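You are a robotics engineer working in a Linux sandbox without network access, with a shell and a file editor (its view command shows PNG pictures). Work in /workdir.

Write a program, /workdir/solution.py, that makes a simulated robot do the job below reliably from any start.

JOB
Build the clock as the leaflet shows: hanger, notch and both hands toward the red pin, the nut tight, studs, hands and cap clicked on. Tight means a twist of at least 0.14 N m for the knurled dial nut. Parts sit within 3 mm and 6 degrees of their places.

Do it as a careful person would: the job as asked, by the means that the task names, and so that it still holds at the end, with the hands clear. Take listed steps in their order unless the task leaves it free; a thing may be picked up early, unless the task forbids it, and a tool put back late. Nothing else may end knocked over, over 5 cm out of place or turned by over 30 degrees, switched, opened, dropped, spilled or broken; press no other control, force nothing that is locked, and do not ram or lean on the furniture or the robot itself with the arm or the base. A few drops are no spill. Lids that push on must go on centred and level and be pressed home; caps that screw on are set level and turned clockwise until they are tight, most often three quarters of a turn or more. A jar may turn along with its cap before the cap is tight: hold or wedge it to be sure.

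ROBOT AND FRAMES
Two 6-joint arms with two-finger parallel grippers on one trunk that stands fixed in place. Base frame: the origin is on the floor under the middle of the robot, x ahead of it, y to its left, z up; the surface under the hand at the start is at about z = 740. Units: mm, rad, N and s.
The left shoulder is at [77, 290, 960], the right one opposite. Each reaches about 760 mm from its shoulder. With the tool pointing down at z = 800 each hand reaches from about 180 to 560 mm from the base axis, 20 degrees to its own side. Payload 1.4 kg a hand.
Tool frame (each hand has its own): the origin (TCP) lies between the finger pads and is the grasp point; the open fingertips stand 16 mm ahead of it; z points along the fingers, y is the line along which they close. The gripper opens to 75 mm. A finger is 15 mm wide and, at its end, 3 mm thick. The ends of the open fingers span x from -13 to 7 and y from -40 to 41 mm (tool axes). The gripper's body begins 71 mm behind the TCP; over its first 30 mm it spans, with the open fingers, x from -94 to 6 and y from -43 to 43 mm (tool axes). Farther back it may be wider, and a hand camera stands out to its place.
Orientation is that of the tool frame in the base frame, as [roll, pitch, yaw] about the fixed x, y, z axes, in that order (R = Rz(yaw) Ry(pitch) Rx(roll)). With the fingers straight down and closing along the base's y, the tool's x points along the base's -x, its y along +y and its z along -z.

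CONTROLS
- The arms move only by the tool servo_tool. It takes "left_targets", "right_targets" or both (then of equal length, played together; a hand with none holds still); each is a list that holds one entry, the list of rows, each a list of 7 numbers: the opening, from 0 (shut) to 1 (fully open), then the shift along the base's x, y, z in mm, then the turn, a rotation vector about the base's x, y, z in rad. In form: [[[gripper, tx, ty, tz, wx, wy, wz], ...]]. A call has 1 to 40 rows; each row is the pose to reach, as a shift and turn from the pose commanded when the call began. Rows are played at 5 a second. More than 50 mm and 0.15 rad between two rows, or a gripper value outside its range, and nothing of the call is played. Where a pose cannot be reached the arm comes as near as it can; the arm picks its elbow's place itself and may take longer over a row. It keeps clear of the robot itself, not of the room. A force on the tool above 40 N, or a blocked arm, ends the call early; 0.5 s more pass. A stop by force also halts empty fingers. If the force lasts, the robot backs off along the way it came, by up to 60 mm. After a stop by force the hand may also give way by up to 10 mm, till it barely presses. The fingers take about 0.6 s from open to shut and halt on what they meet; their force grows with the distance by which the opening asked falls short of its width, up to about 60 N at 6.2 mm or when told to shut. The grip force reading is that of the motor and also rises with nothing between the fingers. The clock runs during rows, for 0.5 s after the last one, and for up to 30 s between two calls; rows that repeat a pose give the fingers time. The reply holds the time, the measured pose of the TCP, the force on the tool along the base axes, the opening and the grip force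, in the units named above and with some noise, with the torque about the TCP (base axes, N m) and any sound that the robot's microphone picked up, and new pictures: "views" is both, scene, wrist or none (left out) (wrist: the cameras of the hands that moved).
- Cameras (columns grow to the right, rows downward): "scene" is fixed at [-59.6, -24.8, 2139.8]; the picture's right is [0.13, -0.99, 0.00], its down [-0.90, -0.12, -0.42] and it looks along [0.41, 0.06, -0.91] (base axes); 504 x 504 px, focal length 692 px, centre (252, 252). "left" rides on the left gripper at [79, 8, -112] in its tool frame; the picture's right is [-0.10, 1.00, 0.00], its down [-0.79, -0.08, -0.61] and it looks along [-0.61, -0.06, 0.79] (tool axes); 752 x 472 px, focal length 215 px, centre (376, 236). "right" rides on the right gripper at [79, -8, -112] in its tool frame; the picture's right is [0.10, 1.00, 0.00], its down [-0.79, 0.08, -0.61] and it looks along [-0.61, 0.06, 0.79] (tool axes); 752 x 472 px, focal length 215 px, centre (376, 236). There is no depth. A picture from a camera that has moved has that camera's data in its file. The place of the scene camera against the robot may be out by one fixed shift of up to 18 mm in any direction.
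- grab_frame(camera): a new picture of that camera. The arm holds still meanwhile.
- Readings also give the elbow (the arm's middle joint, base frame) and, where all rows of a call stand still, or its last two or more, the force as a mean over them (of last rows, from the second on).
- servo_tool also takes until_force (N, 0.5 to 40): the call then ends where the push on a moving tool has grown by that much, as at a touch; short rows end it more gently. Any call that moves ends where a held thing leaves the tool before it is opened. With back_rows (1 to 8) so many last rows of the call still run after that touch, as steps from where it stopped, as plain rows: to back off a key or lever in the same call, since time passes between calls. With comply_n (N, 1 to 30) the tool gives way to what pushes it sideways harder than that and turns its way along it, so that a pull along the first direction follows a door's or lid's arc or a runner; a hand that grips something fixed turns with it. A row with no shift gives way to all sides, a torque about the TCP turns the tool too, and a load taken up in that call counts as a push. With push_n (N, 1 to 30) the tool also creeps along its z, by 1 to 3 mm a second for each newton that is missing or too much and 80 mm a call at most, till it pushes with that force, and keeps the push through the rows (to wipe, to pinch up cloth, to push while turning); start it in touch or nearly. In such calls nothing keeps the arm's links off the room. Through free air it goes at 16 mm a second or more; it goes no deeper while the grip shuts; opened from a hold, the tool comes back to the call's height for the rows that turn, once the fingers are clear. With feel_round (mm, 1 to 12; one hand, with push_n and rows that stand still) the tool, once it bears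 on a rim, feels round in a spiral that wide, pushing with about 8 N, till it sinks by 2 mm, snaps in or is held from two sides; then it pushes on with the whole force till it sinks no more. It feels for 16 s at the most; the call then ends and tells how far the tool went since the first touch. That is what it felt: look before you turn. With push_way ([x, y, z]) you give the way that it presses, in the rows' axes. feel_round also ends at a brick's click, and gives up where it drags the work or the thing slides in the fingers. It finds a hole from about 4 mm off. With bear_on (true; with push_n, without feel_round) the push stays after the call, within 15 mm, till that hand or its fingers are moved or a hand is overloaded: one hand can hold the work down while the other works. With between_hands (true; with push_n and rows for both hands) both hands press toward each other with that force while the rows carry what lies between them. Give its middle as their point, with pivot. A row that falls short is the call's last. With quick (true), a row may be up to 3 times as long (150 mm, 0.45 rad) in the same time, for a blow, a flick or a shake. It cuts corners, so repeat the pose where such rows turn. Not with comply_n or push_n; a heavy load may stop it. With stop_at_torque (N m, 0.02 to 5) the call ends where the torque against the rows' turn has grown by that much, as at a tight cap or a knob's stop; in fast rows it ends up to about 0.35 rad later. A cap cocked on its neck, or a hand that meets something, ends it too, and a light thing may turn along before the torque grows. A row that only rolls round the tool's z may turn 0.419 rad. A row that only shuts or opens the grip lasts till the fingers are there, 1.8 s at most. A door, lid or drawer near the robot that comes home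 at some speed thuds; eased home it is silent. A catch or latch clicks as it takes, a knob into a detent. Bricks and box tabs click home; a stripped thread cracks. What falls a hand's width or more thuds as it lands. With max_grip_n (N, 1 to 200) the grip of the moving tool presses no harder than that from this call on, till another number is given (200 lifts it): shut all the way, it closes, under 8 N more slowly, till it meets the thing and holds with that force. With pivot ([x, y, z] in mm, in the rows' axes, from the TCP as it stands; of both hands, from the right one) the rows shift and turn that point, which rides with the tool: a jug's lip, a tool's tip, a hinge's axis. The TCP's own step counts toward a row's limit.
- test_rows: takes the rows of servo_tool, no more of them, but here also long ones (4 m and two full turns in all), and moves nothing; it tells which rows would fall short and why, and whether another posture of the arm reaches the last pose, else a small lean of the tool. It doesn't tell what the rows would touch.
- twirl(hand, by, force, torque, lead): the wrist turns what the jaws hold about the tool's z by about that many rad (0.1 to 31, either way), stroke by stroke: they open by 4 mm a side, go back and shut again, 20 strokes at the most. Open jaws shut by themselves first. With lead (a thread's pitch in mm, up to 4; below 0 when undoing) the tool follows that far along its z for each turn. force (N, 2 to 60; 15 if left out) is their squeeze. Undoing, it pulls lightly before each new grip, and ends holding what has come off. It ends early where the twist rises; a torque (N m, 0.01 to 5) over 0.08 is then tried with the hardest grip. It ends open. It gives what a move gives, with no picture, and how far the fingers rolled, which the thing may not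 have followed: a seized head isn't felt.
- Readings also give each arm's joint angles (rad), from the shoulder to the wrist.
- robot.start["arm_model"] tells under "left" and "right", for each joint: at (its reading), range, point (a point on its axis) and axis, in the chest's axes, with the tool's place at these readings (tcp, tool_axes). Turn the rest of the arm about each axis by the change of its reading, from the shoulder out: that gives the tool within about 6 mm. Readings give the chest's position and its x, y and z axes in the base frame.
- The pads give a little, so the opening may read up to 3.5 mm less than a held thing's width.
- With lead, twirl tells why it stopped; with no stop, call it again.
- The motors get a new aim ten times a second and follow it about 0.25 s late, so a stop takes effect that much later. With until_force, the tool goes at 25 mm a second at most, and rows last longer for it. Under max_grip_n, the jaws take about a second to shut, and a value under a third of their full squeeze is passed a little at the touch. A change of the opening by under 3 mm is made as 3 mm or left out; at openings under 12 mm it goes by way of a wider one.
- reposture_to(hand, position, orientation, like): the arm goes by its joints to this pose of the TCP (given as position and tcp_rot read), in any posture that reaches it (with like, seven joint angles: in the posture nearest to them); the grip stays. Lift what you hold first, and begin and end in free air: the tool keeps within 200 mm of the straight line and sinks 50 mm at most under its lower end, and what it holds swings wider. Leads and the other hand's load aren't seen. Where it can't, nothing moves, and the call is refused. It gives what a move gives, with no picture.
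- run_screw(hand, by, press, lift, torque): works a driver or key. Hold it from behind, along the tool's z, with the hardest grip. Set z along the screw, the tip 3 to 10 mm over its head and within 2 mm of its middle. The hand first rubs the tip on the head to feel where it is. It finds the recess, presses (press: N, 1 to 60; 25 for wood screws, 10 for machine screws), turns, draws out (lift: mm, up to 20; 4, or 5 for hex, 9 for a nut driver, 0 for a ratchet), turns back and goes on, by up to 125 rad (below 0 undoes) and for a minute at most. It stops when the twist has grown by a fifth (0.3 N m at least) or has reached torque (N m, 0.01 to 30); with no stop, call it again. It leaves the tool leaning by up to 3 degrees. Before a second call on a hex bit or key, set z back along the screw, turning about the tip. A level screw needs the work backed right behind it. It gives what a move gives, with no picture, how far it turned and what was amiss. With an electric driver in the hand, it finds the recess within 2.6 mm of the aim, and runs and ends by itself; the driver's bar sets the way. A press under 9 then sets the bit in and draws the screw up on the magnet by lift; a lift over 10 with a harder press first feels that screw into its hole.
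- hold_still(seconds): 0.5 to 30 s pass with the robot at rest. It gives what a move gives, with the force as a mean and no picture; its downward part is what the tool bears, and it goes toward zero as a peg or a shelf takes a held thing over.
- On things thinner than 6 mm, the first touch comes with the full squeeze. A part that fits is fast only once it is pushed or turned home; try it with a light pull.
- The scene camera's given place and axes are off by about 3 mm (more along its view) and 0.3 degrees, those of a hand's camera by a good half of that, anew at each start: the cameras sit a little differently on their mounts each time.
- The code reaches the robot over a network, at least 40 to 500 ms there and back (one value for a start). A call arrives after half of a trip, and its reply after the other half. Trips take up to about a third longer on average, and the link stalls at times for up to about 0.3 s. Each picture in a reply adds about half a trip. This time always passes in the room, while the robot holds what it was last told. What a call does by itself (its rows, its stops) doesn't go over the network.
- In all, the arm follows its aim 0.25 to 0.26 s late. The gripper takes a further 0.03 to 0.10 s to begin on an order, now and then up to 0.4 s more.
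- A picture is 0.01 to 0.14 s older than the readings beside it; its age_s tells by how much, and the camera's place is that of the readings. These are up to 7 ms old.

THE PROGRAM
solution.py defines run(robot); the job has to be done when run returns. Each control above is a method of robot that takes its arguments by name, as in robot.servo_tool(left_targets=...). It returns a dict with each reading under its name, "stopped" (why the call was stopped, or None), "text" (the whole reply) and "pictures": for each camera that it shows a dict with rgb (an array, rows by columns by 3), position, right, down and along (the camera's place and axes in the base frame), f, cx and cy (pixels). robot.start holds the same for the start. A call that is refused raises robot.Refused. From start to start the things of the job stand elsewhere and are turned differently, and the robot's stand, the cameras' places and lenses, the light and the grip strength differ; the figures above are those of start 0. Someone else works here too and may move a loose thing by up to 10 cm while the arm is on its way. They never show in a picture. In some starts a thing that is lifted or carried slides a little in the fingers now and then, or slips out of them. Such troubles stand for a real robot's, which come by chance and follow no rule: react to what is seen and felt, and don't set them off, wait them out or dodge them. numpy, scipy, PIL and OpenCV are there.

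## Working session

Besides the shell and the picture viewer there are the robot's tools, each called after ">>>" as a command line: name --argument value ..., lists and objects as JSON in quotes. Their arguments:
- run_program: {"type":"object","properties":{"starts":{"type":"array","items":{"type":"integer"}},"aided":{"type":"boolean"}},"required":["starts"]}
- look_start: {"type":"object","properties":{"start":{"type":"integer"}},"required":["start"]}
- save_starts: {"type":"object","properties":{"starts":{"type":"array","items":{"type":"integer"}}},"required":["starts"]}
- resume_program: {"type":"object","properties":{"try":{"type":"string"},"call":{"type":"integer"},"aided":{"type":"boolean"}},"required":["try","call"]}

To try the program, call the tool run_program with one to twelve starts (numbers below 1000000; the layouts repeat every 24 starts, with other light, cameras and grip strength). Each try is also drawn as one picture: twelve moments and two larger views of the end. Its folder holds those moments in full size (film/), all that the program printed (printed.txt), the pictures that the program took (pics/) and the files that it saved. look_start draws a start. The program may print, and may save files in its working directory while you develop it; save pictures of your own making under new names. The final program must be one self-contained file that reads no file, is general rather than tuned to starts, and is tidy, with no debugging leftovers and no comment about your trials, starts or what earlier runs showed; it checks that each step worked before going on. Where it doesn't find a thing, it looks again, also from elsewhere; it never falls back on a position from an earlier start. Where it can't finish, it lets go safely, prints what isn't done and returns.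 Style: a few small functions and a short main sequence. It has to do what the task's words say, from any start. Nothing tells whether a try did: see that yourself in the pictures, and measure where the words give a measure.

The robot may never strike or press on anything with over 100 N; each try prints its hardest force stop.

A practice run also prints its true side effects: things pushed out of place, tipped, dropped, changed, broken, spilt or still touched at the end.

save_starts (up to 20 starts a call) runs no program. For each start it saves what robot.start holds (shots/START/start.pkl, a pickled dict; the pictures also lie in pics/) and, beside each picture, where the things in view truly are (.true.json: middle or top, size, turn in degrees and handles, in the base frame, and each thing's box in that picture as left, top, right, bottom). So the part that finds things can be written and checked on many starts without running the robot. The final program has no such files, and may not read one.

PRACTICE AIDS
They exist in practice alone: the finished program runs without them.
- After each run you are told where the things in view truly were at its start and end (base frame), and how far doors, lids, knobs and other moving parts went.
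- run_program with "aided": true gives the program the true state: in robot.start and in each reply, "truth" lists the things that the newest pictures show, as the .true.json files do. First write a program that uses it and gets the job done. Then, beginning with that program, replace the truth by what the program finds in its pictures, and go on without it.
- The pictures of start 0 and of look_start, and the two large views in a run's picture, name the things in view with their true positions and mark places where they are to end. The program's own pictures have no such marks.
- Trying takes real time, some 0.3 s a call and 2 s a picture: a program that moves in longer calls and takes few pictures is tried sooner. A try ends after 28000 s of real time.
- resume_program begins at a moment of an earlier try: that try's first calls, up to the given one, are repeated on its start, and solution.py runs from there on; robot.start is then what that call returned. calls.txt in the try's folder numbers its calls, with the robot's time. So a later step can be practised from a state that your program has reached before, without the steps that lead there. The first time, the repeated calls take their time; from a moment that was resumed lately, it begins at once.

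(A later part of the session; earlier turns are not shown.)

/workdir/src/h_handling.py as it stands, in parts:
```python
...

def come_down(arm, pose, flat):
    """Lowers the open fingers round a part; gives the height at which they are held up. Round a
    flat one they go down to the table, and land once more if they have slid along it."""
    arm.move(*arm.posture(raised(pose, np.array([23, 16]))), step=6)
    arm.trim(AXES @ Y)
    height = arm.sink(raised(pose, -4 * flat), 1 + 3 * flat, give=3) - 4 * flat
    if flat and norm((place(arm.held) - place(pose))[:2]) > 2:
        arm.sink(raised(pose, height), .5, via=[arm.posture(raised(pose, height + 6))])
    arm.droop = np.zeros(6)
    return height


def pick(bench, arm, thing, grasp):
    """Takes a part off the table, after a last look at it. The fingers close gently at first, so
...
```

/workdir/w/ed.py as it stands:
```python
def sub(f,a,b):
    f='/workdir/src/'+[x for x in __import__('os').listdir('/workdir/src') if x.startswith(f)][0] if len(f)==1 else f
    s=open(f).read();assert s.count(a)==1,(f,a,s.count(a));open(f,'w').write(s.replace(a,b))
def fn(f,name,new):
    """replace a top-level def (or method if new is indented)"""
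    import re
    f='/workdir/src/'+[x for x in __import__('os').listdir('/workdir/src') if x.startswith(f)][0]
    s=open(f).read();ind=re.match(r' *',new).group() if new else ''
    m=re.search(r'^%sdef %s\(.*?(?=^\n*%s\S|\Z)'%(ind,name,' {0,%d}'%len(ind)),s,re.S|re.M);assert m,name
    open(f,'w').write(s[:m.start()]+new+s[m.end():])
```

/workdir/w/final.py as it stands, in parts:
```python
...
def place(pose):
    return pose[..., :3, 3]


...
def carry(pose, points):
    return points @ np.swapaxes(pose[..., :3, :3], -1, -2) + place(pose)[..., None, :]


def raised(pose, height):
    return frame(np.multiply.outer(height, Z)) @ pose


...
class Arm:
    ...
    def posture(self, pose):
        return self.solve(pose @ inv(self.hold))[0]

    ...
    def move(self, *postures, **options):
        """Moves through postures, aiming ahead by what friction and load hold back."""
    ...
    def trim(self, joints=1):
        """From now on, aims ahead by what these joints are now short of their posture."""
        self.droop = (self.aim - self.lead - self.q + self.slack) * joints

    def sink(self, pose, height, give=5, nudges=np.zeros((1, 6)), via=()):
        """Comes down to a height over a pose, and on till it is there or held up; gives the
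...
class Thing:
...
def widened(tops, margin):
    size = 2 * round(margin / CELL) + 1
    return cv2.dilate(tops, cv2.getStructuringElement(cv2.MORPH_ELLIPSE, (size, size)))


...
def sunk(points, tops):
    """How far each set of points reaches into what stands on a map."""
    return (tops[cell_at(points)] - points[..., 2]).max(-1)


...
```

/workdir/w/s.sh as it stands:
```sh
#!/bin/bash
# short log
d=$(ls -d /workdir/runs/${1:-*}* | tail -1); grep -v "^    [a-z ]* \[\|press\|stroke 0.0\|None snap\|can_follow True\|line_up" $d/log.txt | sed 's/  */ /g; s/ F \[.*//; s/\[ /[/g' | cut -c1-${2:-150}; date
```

```bash
cd /workdir && grep -h -B3 "picked, opening" runs/0[67]*/log.txt runs/08*/log.txt | grep "sink" | awk '{gsub(/\[/," ");gsub(/\]/," "); print $6}' | sort -n | tr '\n' ' '; echo; grep -h -A3 "still False" runs/08*/log.txt | cut -c1-160
```

```text
-3.8 -3.3 -2.5 -2.5 -2.4 -2.1 -1.4 -1.3 -1.3 -1.3 -1.2 -1.2 -1.2 -1.2 -1.1 -1.1 -1. -1. -1. -1. -0.9 -0.9 -0.9 -0.8 -0.8 -0.8 -0.7 -0.7 -0.7 -0.7 -0.7 -0.7 -0.7 -0.7 -0.6 -0.6 -0.6 -0.5 -0.5 -0.5 -0.4 -0.4 -0.4 -0.4 -0.3 -0.3 -0.3 -0.3 -0.3 -0.3 -0.3 -0.3 -0.3 -0.3 -0.2 -0.2 -0.2 -0.2 -0.2 -0.2 -0.2 -0.1 -0.1 -0.1 -0.1 -0.1 -0.1 -0.1 -0. 0. 0. 0. 0. 0. 0.1 0.1 0.1 0.1 0.1 0.2 0.2 0.2 0.2 0.2 0.2 0.2 0.2 0.2 0.3 0.3 0.3 0.3 0.3 0.3 0.3 0.3 0.3 0.3 0.3 0.4 0.4 0.4 0.4 0.4 0.4 0.4 0.4 0.4 0.4 0.4 0.5 0.5 0.5 0.5 0.5 0.5 0.6 0.6 0.6 0.6 0.6 0.6 0.6 0.6 0.7 0.7 0.7 0.8 3.8 3.8 3.9 4. 4. 4. 4.1 4.1 4.1 4.1 4.2 4.2 4.2 4.2 4.3 4.3 4.3 4.5 4.6 4.7 4.7 4.8 4.9 4.9 5. 5.1 5.1 5.1 5.4 5.4 
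563   still False [ 390.2 -278.7  740. ] yaw 0.00 TRUE [396.0, -280.0, 747.0] yaw 159.0 tilt 0
563 search stud [ 390.2 -278.7  740. ]
573   found [ 390.8 -278.4  740. ] lean 0 TRUE [396.0, -280.0, 747.0] yaw 159.0 tilt 0
577     sink r [-0.8  0.4 -1. ] F [0.0, 0.1, 1.6]
--
664   still False [ 394.7 -278.   740. ] yaw 0.00 TRUE [400.0, -279.0, 747.0] yaw 161.0 tilt 0
664 search stud [ 394.7 -278.   740. ]
674   found [ 394.7 -278.1  740. ] lean 0 TRUE [400.0, -279.0, 747.0] yaw 161.0 tilt 0
677     sink r [-0.2  0.5  0. ] F [0.6, 0.4, 0.7]
--
750   still False [ 399.1 -278.5  740. ] yaw 0.00 TRUE [405.0, -280.0, 747.0] yaw 161.0 tilt 0
750 search stud [ 399.1 -278.5  740. ]
760   found [ 399.1 -278.3  740. ] lean 0 TRUE [405.0, -280.0, 747.0] yaw 161.0 tilt 0
764     sink r [-0.6  1.3  0.2] F [0.8, 0.4, 0.8]
--
391   still False None yaw None TRUE [561.0, 308.0, 744.0] yaw 88.0 tilt 0
391 search hour hand [512.8 275.9 740. ]
394   found [579.5 309.9 740. ] lean 0 TRUE [561.0, 308.0, 744.0] yaw 88.0 tilt 0
394 pick left hour hand [579.5 309.9 740. ] lean 0 [579.2 308.2 761. ] h78 t20 r0
397   still False None yaw None TRUE [561.0, 308.0, 744.0] yaw 88.0 tilt 0
397 search hour hand [579.5 309.9 740. ]
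400   found [580.1 310.8 740. ] lean 0 TRUE [561.0, 308.0, 744.0] yaw 88.0 tilt 0
403     sink l [-0.2  0.1 -0.1] F [0.7, -0.1, 0.8]
--
284   still False None yaw None TRUE [544.0, 18.0, 747.0] yaw 69.0 tilt 0
284 search stud [539.1  12.5 740. ]
295   found [538.9  12.3 740. ] lean 0 TRUE [544.0, 18.0, 747.0] yaw 69.0 tilt 0
298     sink l [-1.5  0.4 -3.8] F [-2.7, 1.7, 1.6]
```

```bash
cd /workdir && cat w/vv.py | head -60; cat w/off.py | head -50; cat w/ed.py
```

```text
# vv.py RUN call[:name] ... -> crops with fitted outlines (w/a.png); 'F' suffix = full picture
exec(open('/workdir/w/base.py').read())
d=sorted(glob.glob('/workdir/runs/'+sys.argv[1]+'*'))[-1];ims=[]
def getview(d,n):
    D=pickle.load(open(f'{d}/v{n}.pkl','rb'));v=View.__new__(View);v.rgb=cv2.imdecode(D['rgb'],1);v.camera,v.focus,v.middle,v.tool,v.gap=D['camera'],D['f'],D['mid'],D['tool'],D['gap'];return v,D
for a in sys.argv[2:]:
    full=a.endswith('F');v,D=getview(d,a.rstrip('F'))
    print(a,[(n,round(float(o),2),place(p).round(1).tolist()) for n,p,o in D['fits']])
    T=[Thing(n,p) for n,p,o in D['fits']];small=[t for t in T if t.name not in('dial','jig')] or T
    if full:ims.append(draw(v,T,sc=1,reach=0));continue
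    p=v.project(small[0].corners());c=(p.min(0)+p.max(0))/2;r=int(min(np.ptp(p,axis=0).max()/2+22,190));c=np.clip(c,(0,0),(751,471)).astype(int)
    B=(c[0]-r,c[1]-r,c[0]+r,c[1]+r);ims+=[draw(v,[],B,300/2/r),draw(v,small[:1]+[t for t in T if t not in small],B,300/2/r,reach=0)]
sheet(ims,2 if full else 4)
import sys,glob,types,pickle,numpy as np,cv2
M=types.ModuleType('clk');sys.modules['clk']=M
for f in sorted(glob.glob('/workdir/src/*.py')):exec(compile(open(f).read(),f,'exec'),M.__dict__)
from numpy.linalg import norm,inv
np.set_printoptions(precision=2,suppress=True,linewidth=200)
def load(p):return pickle.load(open('/workdir/runs/'+p,'rb'))[0]
def desc(T):return '%s h%.0f t%.0f r%.0f'%(M.place(T),M.wrapped(M.heading_of(T[:3,1])-90),np.degrees(np.arcsin(-T[2,0])),np.degrees(np.arcsin(T[2,1])))
def view(run,n,b):
    D=pickle.load(open(f'/workdir/runs/{run}/v{n}.pkl','rb'));a=b.arms[D['arm']!='left'];a.q,a.slack,a.opening=D['q'],0,D['gap']
    return M.View(a,dict(rgb=cv2.imdecode(D['rgb'],1),f=D['f'],cx=D['mid'][0]+.5,cy=D['mid'][1]+.5)).blank_gripper()
def sub(f,a,b):
    f='/workdir/src/'+[x for x in __import__('os').listdir('/workdir/src') if x.startswith(f)][0] if len(f)==1 else f
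    s=open(f).read();assert s.count(a)==1,(f,a,s.count(a));open(f,'w').write(s.replace(a,b))
def fn(f,name,new):
    """replace a top-level def (or method if new is indented)"""
    import re
    f='/workdir/src/'+[x for x in __import__('os').listdir('/workdir/src') if x.startswith(f)][0]
    s=open(f).read();ind=re.match(r' *',new).group() if new else ''
    m=re.search(r'^%sdef %s\(.*?(?=^\n*%s\S|\Z)'%(ind,name,' {0,%d}'%len(ind)),s,re.S|re.M);assert m,name
    open(f,'w').write(s[:m.start()]+new+s[m.end():])
```

```bash
cd /workdir && python3 w/vv.py 083 284F 338F | cut -c1-300; cat src/d_vision.py
```

```text
284F [('stud', 0.0, [543.1, 16.5, 740.0])]
338F [('stud', 0.59, [538.3, 5.9, 740.0])]


# ---------------------------------------------------------------------- seeing

# Ranges of log(red / green), log(blue / green) and log brightness, each against the table's.
COLOURS = {
    "table": ((-.08, -.08, -2), (.08, .08, 1)),
    "teal": ((-3, .03, -3), (-.12, 2, 1)),
    "wood": ((.22, -.33, -2), (.55, -.08, 1)),
    "white": ((.09, .02, -.4), (.3, .3, 2)),
    "grey": ((.08, .01, -1.1), (.3, .3, 2)),
    "black": ((.06, .02, -4), (.35, .35, -.3)),
    "brass": ((.08, -3, -3), (.57, -.33, 2)),
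    "orange": ((.57, -3, -3), (2, -.25, 2)),
    "shiny orange": ((.48, -.25, -.35), (.85, .02, 2)),
    "red": ((.55, -.25, -3), (3, .2, 2)),
}
LABEL = {name: 2 << k for k, name in enumerate(COLOURS)}
LABEL["orange"] |= LABEL["shiny orange"]
UNSEEN = 1
CELL = 2.0
MAP_LOW, MAP_SIZE = np.array([100.0, -700.0]), (400, 700)
CELLS = np.moveaxis(np.indices(MAP_SIZE), 0, -1) * CELL + MAP_LOW


def cell_at(points):
    cells = ((points[..., :2] - MAP_LOW) / CELL).round().astype(int).clip(0, np.subtract(MAP_SIZE, 1))
    return cells[..., 0], cells[..., 1]


def sample(image, pixels, outside=0, smooth=False):
    flat = pixels.reshape(-1, pixels.shape[-2], 2).astype(np.float32)
    values = cv2.remap(image, flat, None, cv2.INTER_LINEAR if smooth else cv2.INTER_NEAREST,
                       borderValue=outside)
    return values.reshape(pixels.shape[:-1] + image.shape[2:])


def hull_of(pixels):
    return cv2.convexHull(pixels.astype(np.float32), returnPoints=False)[:, 0]


class View:
    """A hand camera's picture, sorted into colours."""

    def __init__(self, arm, picture):
        self.arm, self.q, self.gap = arm, arm.q - arm.slack, arm.opening
        self.rgb, self.focus = picture["rgb"], picture["f"]
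        self.middle = np.array([picture["cx"], picture["cy"]]) - .5
        self.aim_camera()
        light = np.log(cv2.GaussianBlur(self.rgb.astype(np.float32), (0, 0), .7) + 4)
        red, green, blue = np.moveaxis(light, 2, 0)
        tone = np.dstack([red - green, blue - green, light.mean(2)])
        if arm.table_tone is None:
            pixels = np.argwhere(green[:200] > 0)[::20]
            arm.table_tone = np.median(tone[tuple(pixels[on_bench(
                self.cast(pixels[:, ::-1], TABLE))].T)], 0)
        self.labels = np.zeros(green.shape, np.uint16)
        for name, limits in COLOURS.items():
            self.labels[cv2.inRange(tone - arm.table_tone, *limits) > 0] |= LABEL[name]
        washed_out = (self.rgb.max(2) > 248) & (self.rgb.min(2) > 190)
        self.labels[washed_out & (self.labels == 0)] = LABEL["white"] | LABEL["grey"]
        around = cv2.morphologyEx(tone[..., 2], cv2.MORPH_CLOSE, np.ones((31, 31)))
        dark = tone[..., 2] < np.maximum(around - .5, arm.table_tone[2] - 1.15)
        self.labels[dark & (self.labels <= LABEL["table"])] |= LABEL["black"]

    def blank_gripper(self):
        self.aim_camera()
        self.labels[self.cover(gripper(self.gap), self.tool, 5)] = UNSEEN
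        return self

    def allow_for_glare(self, thing, others):
        """Takes whatever isn't table or some other thing, where a thing should be, to be either
        that or the table."""
        odd = self.labels & (UNSEEN | LABEL["table"]) == 0
        for other in others:
            odd &= ~self.cover(other.pieces, other.pose, 3)
        for piece in thing.pieces:
            own = LABEL.get(piece[0], 0) | LABEL["table"]
            self.labels[odd & self.cover([piece], thing.pose, 11)] |= own

    def aim_camera(self):
        self.tool = self.arm.true_pose(self.q)
        self.camera = self.tool @ self.arm.eye()

    def project(self, points, camera=None):
        seen = carry(inv(self.camera if camera is None else camera), points)
        return seen[..., :2] / np.maximum(seen[..., 2:], 1) * self.focus + self.middle

    def rays(self, pixels):
        return np.c_[(pixels - self.middle) / self.focus, np.ones(len(pixels))] @ self.camera[:3, :3].T

    def cast(self, pixels, height):
        rays = self.rays(pixels)
        return place(self.camera) + rays * (
            (height - self.camera[2, 3]) / np.minimum(rays[:, 2], -1e-3))[:, None]

    def least_change(self, expected, seen, firmness):
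        """One view tells little of the depth, so a pose as seen is slid along its ray toward the
        expected one, whose height is surer than its place by that firmness."""
        ray, change = place(seen) - place(self.camera), place(seen) - place(expected)
        doubt = ray * (1, 1, firmness)
        return frame(-.85 * ray * (doubt @ change) / (doubt @ ray)) @ seen

    def cover(self, pieces, pose, margin):
        mask = np.zeros(self.rgb.shape[:2], np.uint8)
        for _, corners in pieces:
            pixels = np.clip(self.project(carry(pose, corners)), -5000, 5000)
            cv2.fillConvexPoly(mask, pixels[hull_of(pixels)].round().astype(np.int32), 1)
        return cv2.dilate(mask, np.ones((margin, margin))) > 0

    def worth(self, points):
        """How well it shows places: about 1 from close by, 0 from far off or at a grazing angle."""
        way = place(self.camera) - points
        distance = norm(way, axis=-1)
        return (distance < 520) * (way[..., 2] > .25 * distance) / (1 + (distance / 250) ** 3)

    def shows(self, spot):
        """The same for one spot, which may be out of sight."""
        return self.worth(spot) * (sample(self.labels, self.project(spot[None]), UNSEEN)[0] != UNSEEN)


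def on_bench(points):
    return (abs(points[..., 0] - 500) < 300) & (abs(points[..., 1]) < 620)


def outline(view, pieces, pose):
    """Points along the outline of a thing's pieces, with their colours and normals in a view."""
    found, shapes = [], []
    for colour, corners in pieces:
        pixels = view.project(carry(pose, corners))
        start = hull_of(pixels)
        end = np.roll(start, -1)
        lengths = np.maximum(norm(pixels[end] - pixels[start], axis=1), 1e-6)
        normals = (pixels[end] - pixels[start])[:, ::-1] * (1, -1) / lengths[:, None]
        shapes.append((colour, normals, (pixels[start] * normals).sum(1)))
        if colour and 8 < lengths.sum() < 2500:
            count = int(np.clip(lengths.sum() / 2.5, 8, 24 + lengths.sum() / 20))
            along = np.interp((np.arange(count) + .5) / count * lengths.sum(),
                              np.r_[0, lengths.cumsum()], np.arange(len(start) + 1))
            k = along.astype(int)
            points = corners[start[k]] + (along - k)[:, None] * (corners[end[k]] - corners[start[k]])
            found.append(np.c_[points, normals[k], np.full(count, LABEL[colour])])
    found = np.concatenate(found + [np.zeros((0, 6))])
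    beside = view.project(carry(pose, found[:, :3])) + found[:, 3:5]
    for colour, normals, limits in shapes:
        keep = (found[:, 5] != LABEL.get(colour)) | ((beside @ normals.T - limits).max(1) > 0)
        found, beside = found[keep], beside[keep]
    return found[:, :3], found[:, 3:5], found[:, 5].astype(int)


def edges(view, thing, reach):
    """Looks across a thing's outline for its colour's edge. Gives the outline's points and
    normals, the pixels where the edge is (nan if nowhere), and which of them are in sight."""
    points, normals, colours = outline(view, thing.pieces, thing.pose)
    pixels = view.project(carry(thing.pose, points))
    if not len(points):
        return points, normals, pixels, np.zeros(0, bool)
    steps = np.arange(-reach - 2, reach + 2.1, .5)
    across = pixels[:, None] + steps[:, None] * normals[:, None]
    labels = sample(view.labels, across, UNSEEN)
    shade = sample(view.rgb, across, smooth=True).astype(float)
    slope = norm(shade[:, 3:] - shade[:, :-3], axis=2)
    slope = slope[:, 1:] + slope[:, :-1]
    inside, free = labels & colours[:, None] > 0, labels != UNSEEN
    outside = free & (~inside | (labels & LABEL["table"] > 0))
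    is_edge = ((inside[:, :-8] | inside[:, 2:-6]) & outside[:, 8:] & free[:, 4:-4]
               & (slope[:, 2:-2] >= np.maximum(slope[:, 1:-3], slope[:, 3:-1]).clip(16)))
    best = (is_edge * slope[:, 2:-2] / (1 + (steps[4:-4] / reach) ** 2)).argmax(1)
    rows = np.arange(len(points))
    before, top, after = (slope[rows, best + k] for k in (1, 2, 3))
    offset = steps[best + 4] + .25 * (after - before) / np.maximum(2 * top - before - after, 1e-6)
    offset[~is_edge.any(1)] = np.nan
    return points, normals, pixels + offset[:, None] * normals, free[:, 2 * reach:-2 * reach].all(1)


def adjust(sightings, freedom, noise, arms=()):
    """Moves things (by their freedom: mm and rad along six ways), and calibrates arms, so that
    each sighting (view, thing, points, normals, pixels) comes true."""
    things, count = list(freedom), len(USUAL) * len(arms)
    spreads = np.array([freedom[thing] for thing in things], float)
    spreads[[thing.is_round for thing in things], 5] = 0
    free, poses = spreads > 0, np.array([thing.pose for thing in things])
    views = list(dict.fromkeys(sighting[0] for sighting in sightings))
    of_view, of_thing = (np.concatenate([np.full(len(s[2]), group.index(s[k])) for s in sightings])
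                         for k, group in enumerate((views, things)))
    points, normals, pixels = (np.concatenate([s[k] for s in sightings]) for k in (2, 3, 4))
    own = [[k for k, view in enumerate(views) if view.arm is arm] for arm in arms]

    def state(x):
        moves, cameras = np.zeros(free.shape), np.array([view.camera for view in views])
        moves[free] = x[count:] * spreads[free]
        errors = USUAL + SPREAD * x[:count].reshape(-1, len(USUAL))
        for arm, e, ks in zip(arms, errors, own):
            cameras[ks] = arm.true_pose(np.array([views[k].q for k in ks]), e) @ arm.eye(e)
        moved = frame(turn=moves[:, 3:]) @ poses
        moved[:, :3, 3] = place(poses) + moves[:, :3]
        return errors, cameras, moved

    def misfit(x):
        _, cameras, moved = state(x)
        between = (inv(cameras)[:, None] @ moved)[of_view, of_thing]
        seen = np.einsum("nij,nj->ni", between[:, :3, :3], points) + place(between)
        return ((views[0].project(seen, np.eye(4)) - pixels) * normals).sum(1) / noise

    x = np.concatenate([(arm.errors - USUAL) / SPREAD for arm in arms] + [np.zeros(free.sum())])
    for step in range(8):
        off = misfit(x)
        if step % 4 == 0:
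            slopes = np.array([misfit(x + nudge) - off for nudge in np.eye(len(x)) / 1000]) * 1000
        weighted = slopes / (1 + (off / 1.5) ** 2)
        x -= np.linalg.solve(weighted @ slopes.T + np.eye(len(x)), weighted @ off + x)
    errors, _, moved = state(x)
    for arm, e in zip(arms, errors):
        arm.errors = e
    for thing, pose in zip(things, moved):
        thing.pose = pose


def edge_sightings(views, things, reach):
    found = []
    for thing in things:
        for view in views:
            points, normals, pixels, _ = edges(view, thing, reach)
            good = ~np.isnan(pixels[:, 0])
            if good.sum() > 5 and (len(views) == 1 or view.worth(place(thing.pose))):
                found.append((view, thing, points[good], normals[good], pixels[good]))
    return found


def fit(thing, views, freedom, reaches=(5, 3, 2)):
    """Lays a thing's outline on the views; gives the share of it that then lies on an edge."""
    for reach in reaches:
        sightings = edge_sightings(views, [thing], reach)
        if not sightings:
            return 0
        adjust(sightings, {thing: freedom}, reach / 4)
    shares = []
    for view in views:
        points, _, pixels, in_sight = edges(view, thing, 2)
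        off = norm(view.project(carry(thing.pose, points)) - pixels, axis=1)
        shares.append(np.nansum(np.exp(-off[in_sight] ** 2)) / max(in_sight.sum(), 10))
    return np.mean(sorted(shares)[len(shares) // 3:])
```

View /workdir/w/a.png

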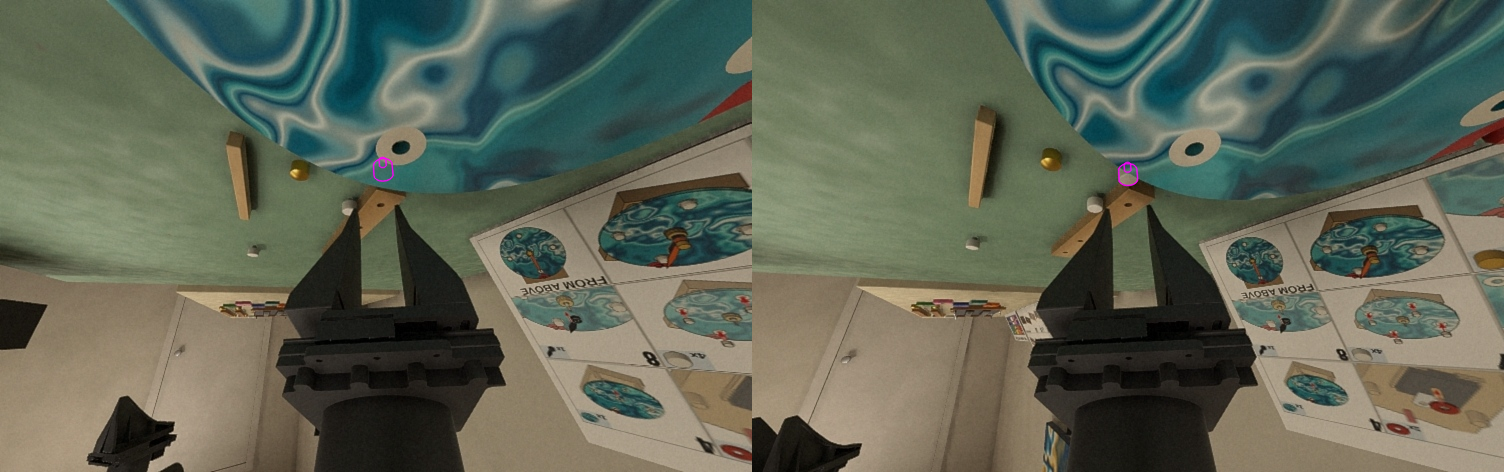

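```bash
cd /workdir && cat src/f_planning.py src/c_things.py
```

```text
# -------------------------------------------------------------------- planning

# How a part is taken: its width there, the height of the fingertips' middle on it, the squeeze.
GRIPS = {
    "movement": (8, 24, 60), "rubber washer": (24, 4.3, 4), "brass washer": (21.8, 4.3, 15),
    "nut": (21, 6, 60), "stud": (13.8, 9.5, 60), "hour hand": (13.8, 7.5, 60),
    "minute hand": (13.8, 7.5, 60), "cap": (13, 7.8, 60),
}
ROOM = 11                               # by which the fingers open wider than a part
HEADINGS, TILTS = np.arange(0, 360, 10), np.arange(-30, 61, 5)
TURNS = about(Z, HEADINGS)
BALLS = np.array(                       # that fill a hand up to its wrist: centre and radius
    [(0, 0, 8, 10), (-10, 0, -12, 20), (35, 0, -105, 22), (79, 0, -112, 24)]
    + [(x, side * y, z, 27) for x, y, z in ((-28, 12, -38), (-20, 20, -72), (-68, 20, -72))
       for side in (1, -1)]
    + [(-44, 0, -125, 36), (-44, 0, -180, 38)], float)
TRUNK = Thing("trunk", np.eye(4), [(None, box((0, 165), (-400, 400), (0, 905)))])


def fingertip(tilt):
    """The middle of the fingertips' lower corner, in the tool's frame."""
    return np.multiply.outer(np.clip(tilt / 15, -1, 1), 3 * X) + 13.3 * Z


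def square_grasps(thing):
    """Poses of the tool in a part's frame that close squarely across its axis, and their costs."""
    heading, tilt = box(HEADINGS, np.arange(-140, 220, 5) if thing.name == "stud" else TILTS).T
    over_blade = thing.name.endswith("hand") * (abs(np.sin(np.radians(heading))) > .4)
    height = GRIPS[thing.name][1] + (thing.name == "stud") * np.clip(9 * np.cos(np.radians(tilt)), -4.5, 4.2)
    return aimed(np.outer(height, Z), attitude(heading, tilt), fingertip(tilt)), 2 * over_blade


def rough_grasps(thing):
    """The same for grasps that only do to bring a part, as it lies, out into the open."""
    width, height, _ = GRIPS[thing.name]
    heading, tilt, roll = box(HEADINGS, TILTS, np.arange(-40, 41, 10)).T
    turns, spot = attitude(heading, tilt, roll), place(thing.pose @ frame(height * Z))
    dip = abs(turns[:, 2, 1]) * (width + ROOM + 5) / 2
    lift = np.maximum(thing.corners()[:, 2].min() + dip + 4.3 - spot[2], 0)
    return inv(thing.pose) @ raised(aimed(spot, turns, fingertip(tilt)), lift), abs(roll) / 3


def hand_points(width):
    """Points on the hand with its camera, and where its fingers pass as they close on a width."""
    depths, *section = np.array(FINGER[::-1]).T
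    ball = box(*[(-1, -.4, .4, 1)] * 3)
    points = [box(np.linspace(-94, 6, 6), np.linspace(-44, 44, 5), (-64, -100)),
              box((-76, -12), (-32, 32), (-140, -200)),
              17 * ball / norm(ball, axis=1)[:, None] + (79, 0, -112)]
    for z in (16.3, 14.9, 11, 6, 0, -7, -15, -25, -37, -52):
        low, high, thick = (np.interp(z, depths, values) for values in section)
        across = np.linspace(width / 2, (width + ROOM) / 2 + thick, 3)
        points.append(box(np.linspace(low, high, 3 if z > -10 else 5), np.r_[across, -across], (z,)))
    return np.concatenate(points)


def sunk(points, tops):
    """How far each set of points reaches into what stands on a map."""
    return (tops[cell_at(points)] - points[..., 2]).max(-1)


def effort(arm, tools, width, tops):
    """How awkward each pose of the tool is for an arm, infinite where it won't do."""
    q, spare = arm.solve(tools)
    spare = np.minimum(spare, arm.solve(raised(tools, 20))[1])
    can = np.flatnonzero(spare > 0)
    points = hand_points(width)
    points[points[:, 0] > 60, 1] += 8 * arm.side
    points = carry(tools[can], points)
    tilt = np.degrees(np.arcsin(-tools[can, 2, 0]))
    cost = np.full(len(tools), np.inf)
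    cost[can] = 20 / (spare[can] + 3) + ((tilt - 25) / 25) ** 2 + (q[can, 4:] ** 2).sum(1) / 4
    for margin, penalty in ((2, np.inf), (4, 2), (6, 1), (10, .5)):
        cost[can[sunk(points, widened(tops, margin)) > -1]] += penalty
    return cost


def efforts(arms, thing, grasps, poses, tops, slant, toll=None):
    """The effort of holding a part in each pose, by each arm and grasp whose fingers then close
    along a line with no more than that slant. A toll for the tool's poses may come on top."""
    up = np.einsum("pi,gij->pgj", poses[:, 2, :3], grasps[:, :3, :3])
    which = np.nonzero((abs(up[..., 1]) < slant) & (up[..., 2] < -.49) & (up[..., 0] < .55))
    tools = poses[which[0]] @ grasps[which[1]]
    _, first, same = np.unique((tools.reshape(-1, 16) @ np.sqrt(np.arange(2, 18))).round(9),
                               return_index=True, return_inverse=True)
    table = np.full((len(poses), len(arms), len(grasps)), np.inf, np.float32)
    for k, arm in enumerate(arms):
        cost = effort(arm, tools[first], GRIPS[thing.name][0], tops)
        if toll:
            cost[cost < np.inf] += toll(arm, tools[first][cost < np.inf])
        table[which[0], k, which[1]] = cost[same]
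    return table


def crowding(arm, tools, others):
    """How much each pose of an arm's tool and each one of the other arm's get in each other's way."""
    mine, theirs = (carry(poses, BALLS[:, :3]) for poses in (tools, others))
    gap = np.min([(norm(mine[:, None, None, k] - theirs, axis=-1) - BALLS[:, 3]).min(-1) - radius
                  for k, radius in enumerate(BALLS[:, 3])], 0)
    crossed = arm.side * (mine[:, None, -1, 1] - theirs[:, -1, 1]) < 100
    return np.where(crossed | (gap < 20), np.inf, np.maximum(5 - gap / 10, 0) ** 2)


def free_poses(thing, lying, tops, count):
    """Poses in which a part, lying in one of these ways, fits on free spots before both arms."""
    room = cv2.distanceTransform(np.uint8(tops < TABLE), cv2.DIST_L2, 5) * CELL
    merit = np.minimum(room, 60) - norm(CELLS - (370, 0), axis=-1) / 6 - 100 * (room < 25)
    poses = []
    for _ in range(count):
        spot = CELLS[np.unravel_index(merit.argmax(), MAP_SIZE)]
        merit[norm(CELLS - spot, axis=-1) < 70] = -np.inf
        poses += [frame((*spot, TABLE)) @ TURNS @ way for way in lying]
    poses = np.concatenate(poses)
    return poses[sunk(thing.corners(poses) * (1, 1, 0) + TABLE * Z, widened(tops, 12)) < 0]


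def next_move(arms, thing, goals, tops, toll):
    """The first move of the easiest way to bring a part to one of the goals, if need be by way of
    free spots: (arm, grasp, where to, whether that is a goal), or None."""
    leans = (0, 50, 100, 180) if thing.name == "stud" else ()
    rests = free_poses(thing, [resting(thing, lean) for lean in leans] or [np.eye(4)], tops, 4)
    poses, (grasps, costs) = np.concatenate([goals, rests]), square_grasps(thing)
    now = efforts(arms, thing, grasps, thing.pose[None], tops, .08)
    then = np.concatenate([efforts(arms, thing, grasps, goals, tops, .08, toll),
                           efforts(arms, thing, grasps, rests, tops, .08)])
    left = np.r_[np.zeros(len(goals)), np.full(len(rests), np.inf)]
    for _ in range(3):
        onward = (then + left[:, None, None]).min(0) + costs
        left[len(goals):] = (then[len(goals):] + onward).min((1, 2)) + 4
    total = now + costs + then + left[:, None, None]
    target, arm, grasp = np.unravel_index(total.argmin(), total.shape)
    if total.min() < np.inf:
        return arms[arm], grasps[grasp], poses[target], target < len(goals)


def least_effort(arms, thing, tops):
    """How awkward the easiest grasp of a part is, as it lies."""
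    grasps, costs = rough_grasps(thing)
    return (efforts(arms, thing, grasps, thing.pose[None], tops, 1) + costs).min()


def move_aside(arms, thing, tops, tops_later):
    """The easiest move that brings a part, as it lies, to a free spot."""
    grasps, costs = rough_grasps(thing)
    now = efforts(arms, thing, grasps, thing.pose[None], tops, 1)[0] + costs
    best = np.argsort(now.min(0))[:30]
    lying = frame(-place(thing.pose) * (1, 1, 0) - thing.corners()[:, 2].min() * Z) @ thing.pose
    rests = free_poses(thing, [lying], tops_later, 3)
    total = now[:, best] + efforts(arms, thing, grasps[best], rests, np.maximum(tops, tops_later), 1)
    target, arm, grasp = np.unravel_index(total.argmin(), total.shape)
    if total.min() < np.inf:
        return arms[arm], grasps[best[grasp]], rests[target], False


# ------------------------------------------------------------------ the things

def rounded(corners, cut):
    inward = np.sign(corners.mean(0) - corners) * cut
    return np.concatenate([corners + inward * (1 - axis) for axis in (X, Y, Z)])


def blade(*widths):
    return np.array([(x, side * width / 2, z) for x, width in widths
                     for side in (1, -1) for z in (0, 1.5)])


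# Convex pieces with their colours. The origin is under a thing's axis; x points to the red pin.
STUD_HOLES = 66.2 * np.array([Y, X, -X, -Y])
SHAPES = {
    "jig": [("wood", rounded(box((-60, 100), (-60, 60), (0, 30)), .8)),
            ("red", disc(7.5, 30, 57.2, 88.7))]
    + [("wood", disc(14, 30, 48.7, x, y)) for x in (-48.2, 48.2) for y in (-48.2, 48.2)],
    "dial": [("teal", disc(180, 0, 6)), ("red", box((78, 82), (-7, 7), (6, 6.1))),
             ("white", disc(20.5, 6, 6.1))] + [("white", disc(18.4, 6, 6.1, *h[:2])) for h in STUD_HOLES],
    "movement": [("black", rounded(box((-28, 28), (-28, 28), (0, 16)), 2)),
                 ("white", np.r_[box((15.5,), (-10, 10), (16, 16.6)), disc(20, 16, 16.6, 40.4)]),
                 ("brass", disc(8, 16, 36)), (None, disc(5, 36, 58.5))],
    "rubber washer": [("red", disc(24, 0, 2.8))],
    "brass washer": [("brass", disc(21.8, 0, 1.6))],
    "nut": [("brass", disc(21, .6, 8.4))],
    "stud": [("grey", disc(13.8, 5, 14)), ("grey", disc(5, 0, 5))],
    "hour hand": [("black", disc(13.8, 0, 7.8)), ("black", blade((7, 5.5), (29, 10.5), (45, .5)))],
    "minute hand": [("orange", disc(13.8, 0, 8)), ("orange", blade((7, 5.5), (44, 7.5), (71, .5)))],
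    "cap": [("brass", np.r_[disc(13, 0, 8.4), disc(7, 11, 11)])],
    "rack": [("wood", box((-14, 14), (-95, 95), (0, 14)))],
    "rail": [("wood", box((-3.8, 3.8), (-49.5, 49.5), (0, 12.3)))],
    "cup": [(None, disc(92, 0, 52))],
    "mark": [],
}
ROUND = ("rubber washer", "brass washer", "nut", "stud", "cap")


class Thing:
    def __init__(self, name, pose=None, pieces=None):
        self.name, self.pose, self.pieces = name, pose, pieces or SHAPES[name]
        self.has_fallen, self.take_higher = False, 0

    @property
    def is_round(self):
        return self.name in ROUND and abs(self.pose[2, 2]) > .99

    @property
    def floor(self):
        """The height of the top that it lies on."""
        lowest = self.corners()[:, 2].min()
        return lowest if lowest > TABLE + 12 else TABLE

    def distance_to(self, pose):
        return norm(self.corners(pose) - self.corners(), axis=1).max()

    def corners(self, pose=None):
        points = np.concatenate([corners for _, corners in self.pieces])
        return carry(self.pose if pose is None else pose, points)


# A finger's sections as (z, least x, most x, thickness).
FINGER = ((16.3, -4, 3.5, 2.4), (14.9, -5.5, 5.7, 2.6), (-3, -20.3, 6, 5.6), (-10, -29, 6.5, 8),
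          (-30, -50, 6.5, 21), (-52, -94, 6.5, 27), (-68, -94, 6.5, 27))


def fingers(gap, sections):
    one = np.concatenate([box((low, high), (0, thick), (z,)) for z, low, high, thick in sections])
    return [("black", (one + gap / 2 * Y) * (1, side, 1)) for side in (1, -1)]


def gripper(gap):
    body = [("black", box((-94, 5), (-44, 44), (-88, -64))), ("black", disc(62, -200, -88, -44))]
    return body + [piece for pair in zip(FINGER, FINGER[1:]) for piece in fingers(gap, pair)]
```

```bash
cd /workdir && python3 - <<'E'
import sys;sys.path.insert(0,'w')
from ed import *
sub('f','''        cost[can[sunk(points, widened(tops, margin)) > -1]] += penalty
    return cost
''','''        cost[can[sunk(points, widened(tops, margin)) > -1]] += penalty
    cost[can[sunk(carry(tools[can], SIGHT) + 10 * Z, widened(tops, 6)) > 0]] += 1.2
    return cost
''')
sub('f','''TRUNK = Thing(''','''SIGHT = np.outer(np.linspace(.15, .6, 8), (79, 0, -112))    # from the fingers toward the camera
TRUNK = Thing(''')
fn('h','come_down','''def come_down(arm, pose, flat):
    """Lowers the open fingers round a part; gives the height at which they are held up. Round a
    flat one they go down to the table. They land once more if they have slid or gone too deep."""
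    arm.move(*arm.posture(raised(pose, np.array([23, 16]))), step=6)
    arm.trim(AXES @ Y)
    height = arm.sink(raised(pose, -4 * flat), 1 + 3 * flat, give=3) - 4 * flat
    if flat and norm((place(arm.held) - place(pose))[:2]) > 2:
        arm.sink(raised(pose, height), .5, via=[arm.posture(raised(pose, height + 6))])
    elif height < -1.7 and not flat:
        height = arm.sink(pose, 1 - height, give=3, via=[arm.posture(raised(pose, 8 - height))])
    arm.droop = np.zeros(6)
    return height
''')
E
cat w/dry.py | head -40; (time python3 w/dry.py 13 18 23 7) 2>&1 | cut -c1-170 | tail -70
```

```text
exec(open('/workdir/w/p1.py').read().split("if __name__")[0])
f=lambda T:'%d/%d'%(wrapped(heading_of(T[:3,1])-90),np.degrees(np.arcsin(-T[2,0])))+(' R%d'%np.degrees(np.arcsin(T[2,1])) if abs(T[2,1])>.05 else '')
OUT=[]
def pick(b,a,t,g):
    a.load,a.hold=t,inv(g);T=t.pose@g;tops=b.tops(b.things(t));c=effort(a,T[None],GRIPS[t.name][0],tops)[0]
    OUT.append(f'{a.name[0]}:{t.name[:4]}{t.pose[:2,3].astype(int)}'+(f'L{lean_of(t.pose):.0f}' if lean_of(t.pose)>2 else '')+f' {f(T)} e{c:.1f}')
def put_down(b,a,p):OUT.append(f'-> {p[:2,3].astype(int)} L{lean_of(p):.0f} {f(p@inv(a.hold))};');a.load.pose=p if abs(lean_of(p)-100)>1 else frame(place(p)*(1,1,0)+740*Z)@about(Z,heading_of(p[:3,2]))@resting(a.load,90);a.load=None
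Bench.search=lambda *a:None
def bench(i):
    if os.path.exists(f"/workdir/w/sv{i}.pkl"):return pickle.load(open(f"/workdir/w/sv{i}.pkl","rb"))
    A,J,D,cup,P,fx=layout(i)
    b=Bench.__new__(Bench);b.arms=A;b.jig,b.dial,b.cup=J,D,cup;b.rack=Thing('rack',J.pose@frame((45,-240.7,0)));b.rail=Thing('rail',J.pose@frame((-65.5,-190.5,0)));b.loose=P;b.table=np.ones(MAP_SIZE,bool);b.built=[];b.leaflet=(CELLS[...,0]>J.pose[0,3]+208)&(abs(CELLS[...,1]-J.pose[1,3])<200)
    return b
def do(b,name,seats,toll=None,down=0):
    if not any(t.name==name for t in b.loose):return OUT.append("(hidden)")
    n=len(OUT);t=part_named(b,name)
    try:
        a,s=fetch(b,t,seats,toll);OUT.append('=> '+f(s@inv(a.hold))+' |')
        if len(OUT)==n+2 and float(OUT[n].split('e')[-1])<4:del OUT[n:]
    except Trouble as e:OUT.append(f'FAIL {name} {t.pose[:2,3]} |');s=seats[0]
    t.pose=raised(s,-down);b.loose.remove(t);b.built.append(t)
if __name__=='__main__':
  for i in map(int,sys.argv[1:]) if sys.argv[1:] else range(24):
    b=bench(i);OUT.clear();t0=time.time();J=b.jig.pose;clear_round_jig(b);OUT.append('||')
    do(b,'movement',raised(J,30)[None]);do(b,'rubber washer',raised(J,50)@TURNS,down=4);b.dial.pose=D=raised(J,49)
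    do(b,'brass washer',raised(D,10)@TURNS,down=4);do(b,'nut',raised(D,11.5)@TURNS,down=-2)
    for hole in STUD_HOLES:
        helps={a:holdings(b,b.other(a),hole) for a in b.arms}
        do(b,'stud',D@frame(hole+Z)@TURNS,lambda a,T:(crowding(a,T,helps[a][0])+helps[a][1]).min(1,initial=np.inf))
    for n,(h,_) in SEATS.items():do(b,n,raised(D,h)@(TURNS if n=='cap' else TURNS[:1]))
    print(i,J[:2,3].astype(int),'%.0fs'%(time.time()-t0),' '.join(OUT),flush=True)
Traceback (most recent call last):
  File "/workdir/w/dry.py", line 28, in <module>
    helps={a:holdings(b,b.other(a),hole) for a in b.arms}
                        ^^^^^^^
AttributeError: 'Bench' object has no attribute 'other'

real	0m20.470s
user	0m19.701s
sys	0m0.700s
```

```bash
cd /workdir && sed -i 's/holdings(b,b.other(a),hole)/holdings(b,b.arms[a is b.arms[0]],hole)/' w/dry.py && (time python3 w/dry.py 13 18 23 7 5) 2>&1 | cut -c1-700 | tail -70
```

```text
13 [520 150] 38s l:stud[509 226] 90/15 e1.7 -> [266  48] L0 -50/15; ||
18 [514 150] 30s l:cap[428 127] -10/29 e0.2 -> [350  96] L0 -40/29; ||
23 [522 147] 35s r:stud[578  73] 86/48 R-7 e4.4 -> [376 -64] L0 56/48 R-7; || l:stud[684 122] -50/50 e5.8 => -39/49 |
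7 [559 149] 33s l:cap[710 158] -40/49 e5.2 -> [426 -40] L0 -40/49; l:stud[520  53] -40/24 e0.3 -> [322  50] L0 -40/25; ||
5 [520 150] 28s || r:stud[543 -36] 0/39 e4.2 => 29/39 |

real	2m44.990s
user	2m34.172s
sys	0m10.540s
```

>>> run_program --starts '[61]' --aided true

```text
start 61: the program ran to its end; ended at 1287 s after 430 calls; force stops 0; side effects: none; picture: runs/084_start61/film.png
truly, at the start (base frame, mm): clock movement middle [265.0, 294.0, 769.0], turned 178.0 degrees; poured dial middle [575.0, 385.0, 795.0], turned -125.0 degrees; rubber washer middle [337.0, 58.0, 741.0], turned 165.0 degrees; brass washer middle [401.0, -68.0, 741.0], turned 151.0 degrees; knurled dial nut middle [327.0, -77.0, 744.0], turned -45.0 degrees; hour stud middle [397.0, -116.0, 747.0], turned -39.0 degrees; hour stud middle [509.0, 226.0, 747.0], turned 48.0 degrees; hour stud middle [435.0, 52.0, 747.0], turned 161.0 degrees; hour stud middle [597.0, -189.0, 747.0], turned 20.0 degrees; short hour hand middle [349.0, 252.0, 744.0], turned 151.0 degrees; long minute hand middle [317.0, 407.0, 744.0], turned 2.0 degrees; centre cap middle [516.0, -95.0, 745.0], turned 46.0 degrees
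truly, at the end (base frame, mm): poured dial middle [520.0, 150.0, 792.0], turned -90.0 degrees; brass washer middle [520.0, 150.0, 796.0], turned 142.0 degrees; knurled dial nut middle [520.0, 150.0, 801.0], turned -40.0 degrees; hour stud middle [454.0, 150.0, 797.0], turned -38.0 degrees; hour stud middle [586.0, 149.0, 797.0], turned 105.0 degrees; hour stud middle [521.0, 216.0, 797.0], turned 179.0 degrees; hour stud middle [520.0, 84.0, 797.0], turned 69.0 degrees; short hour hand middle [539.0, 150.0, 812.0], turned -91.0 degrees; long minute hand middle [552.0, 151.0, 820.0], turned -88.0 degrees; centre cap middle [520.0, 150.0, 830.0], turned 5.0 degrees
END at step 15 of 15 calls 430 time 1287.0 real 936
```

```bash
cd /workdir && w/s.sh 084 | grep "##\|=====\|!!\|push\|still False\|search" | cut -c1-130
```

```text
===== 0 finding the parts call 0 time 0 real 0
===== 1 making room call 73 time 190.50 real 175
87 search stud [380. 0. 740.]
===== 2 the movement call 98 time 294.30 real 233
## movement [4.3 -1.3 5.9]
## movement [0.8 -0.6 7.6]
## movement [-0.5 0.2 0.8]
## built_in movement 0.42 [2.1 0.5 -0.9] -0.03
===== 3 the rubber washer call 131 time 386.10 real 278
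## built_in rubber washer 0.59 [-0. 1.5 1.2] -0.00
===== 4 the dial call 154 time 436.00 real 306
## dial 0.65 [579.1 387.5 792.2]
## dial in hand 0.73 [-1. -2.1 -1. ] [-0. 0.3 -0.6] off [-4.3 -4.7 70.5] [0.6 1.4 -0.9]
## dial in hand 0.71 [0.3 1.3 -0. ] [-0.1 -0.1 -0.2] off [-1.9 0.9 54.8] [0.1 0.3 -0. ]
## dial on 0.76 [-2.1 -2. 0.7] [-0.1 0.1 -0.4]
===== 5 the brass washer call 182 time 514.30 real 351
## built_in brass washer 0.85 [0.8 -1. -0.8] 0.00
===== 6 the nut call 204 time 574.30 real 385
## built_in nut 0.58 [-0.4 0.4 0.7] 0.00
===== 7 tightening the nut call 225 time 619.30 real 414
## stroke -0.01 False
 !! 289 stopped in row 3 (left hand): the torque grew by the amount asked; the commanded pose is now the measured one None 
## stroke -0.05 True
## twist 0.18
## twist 0.26
## twist 0.31
===== 8 stud 1 call 296 time 886.50 real 632
315 push l 23 moved [-0.3 -0.1 -0.5] snap
===== 9 stud 2 call 316 time 941.40 real 677
335 push l 23 moved [-0.7 -0.2 -0.6] snap
===== 10 stud 3 call 336 time 1005.00 real 729
355 push r 23 moved [-0.1 -0.7 -0.6] snap
===== 11 stud 4 call 356 time 1069.10 real 780
376 push r 23 moved [0.1 -0.3 -0.7] snap
===== 12 the hour hand call 377 time 1130.20 real 829
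396 push l 23 moved [-0.3 0.6 -0.5] snap
===== 13 the minute hand call 397 time 1189.50 real 868
411 push l 23 moved [-0.2 0.1 -0.6] snap
===== 14 the cap call 412 time 1229.80 real 896
427 push l 23 moved [-0.2 0.2 -0.2] snap
## END at step 15 of 15 calls 430 time 1287.00 real 936
```

>>> run_program --starts '[66]' --aided true

```text
start 66: the program ran to its end; ended at 435 s after 170 calls; force stops 0; side effects: none; picture: runs/085_start66/film.png
truly, at the start (base frame, mm): clock movement middle [346.0, 300.0, 769.0], turned -166.0 degrees; poured dial middle [575.0, 385.0, 795.0], turned -125.0 degrees; rubber washer middle [384.0, 28.0, 741.0], turned -157.0 degrees; brass washer middle [508.0, 44.0, 741.0], turned -161.0 degrees; knurled dial nut middle [364.0, -187.0, 744.0], turned -75.0 degrees; hour stud middle [408.0, 220.0, 747.0], turned 14.0 degrees; hour stud middle [572.0, -245.0, 747.0], turned -135.0 degrees; hour stud middle [590.0, 10.0, 747.0], turned 118.0 degrees; hour stud middle [378.0, -89.0, 747.0], turned 52.0 degrees; short hour hand middle [628.0, 307.0, 744.0], turned 61.0 degrees; long minute hand middle [502.0, 495.0, 744.0], turned 62.0 degrees; centre cap middle [435.0, 126.0, 745.0], turned -179.0 degrees
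truly, at the end (base frame, mm): clock movement middle [530.0, 149.0, 799.0], turned -90.0 degrees; poured dial middle [518.0, 149.0, 792.0], turned -90.0 degrees; hour stud middle [408.0, 220.0, 747.0], turned 14.0 degrees; hour stud middle [572.0, -245.0, 747.0], turned -135.0 degrees; long minute hand middle [502.0, 495.0, 744.0], turned 62.0 degrees; leaflet middle [817.0, 7.0, 873.0], turned -82.0 degrees
the left arm stopped: out of reach
the left arm stopped: out of reach
the left arm stopped: out of reach
the left arm stopped: out of reach
the left arm stopped: out of reach
the left arm stopped: out of reach
END at step 5 of 15 calls 170 time 434.7 real 298
```

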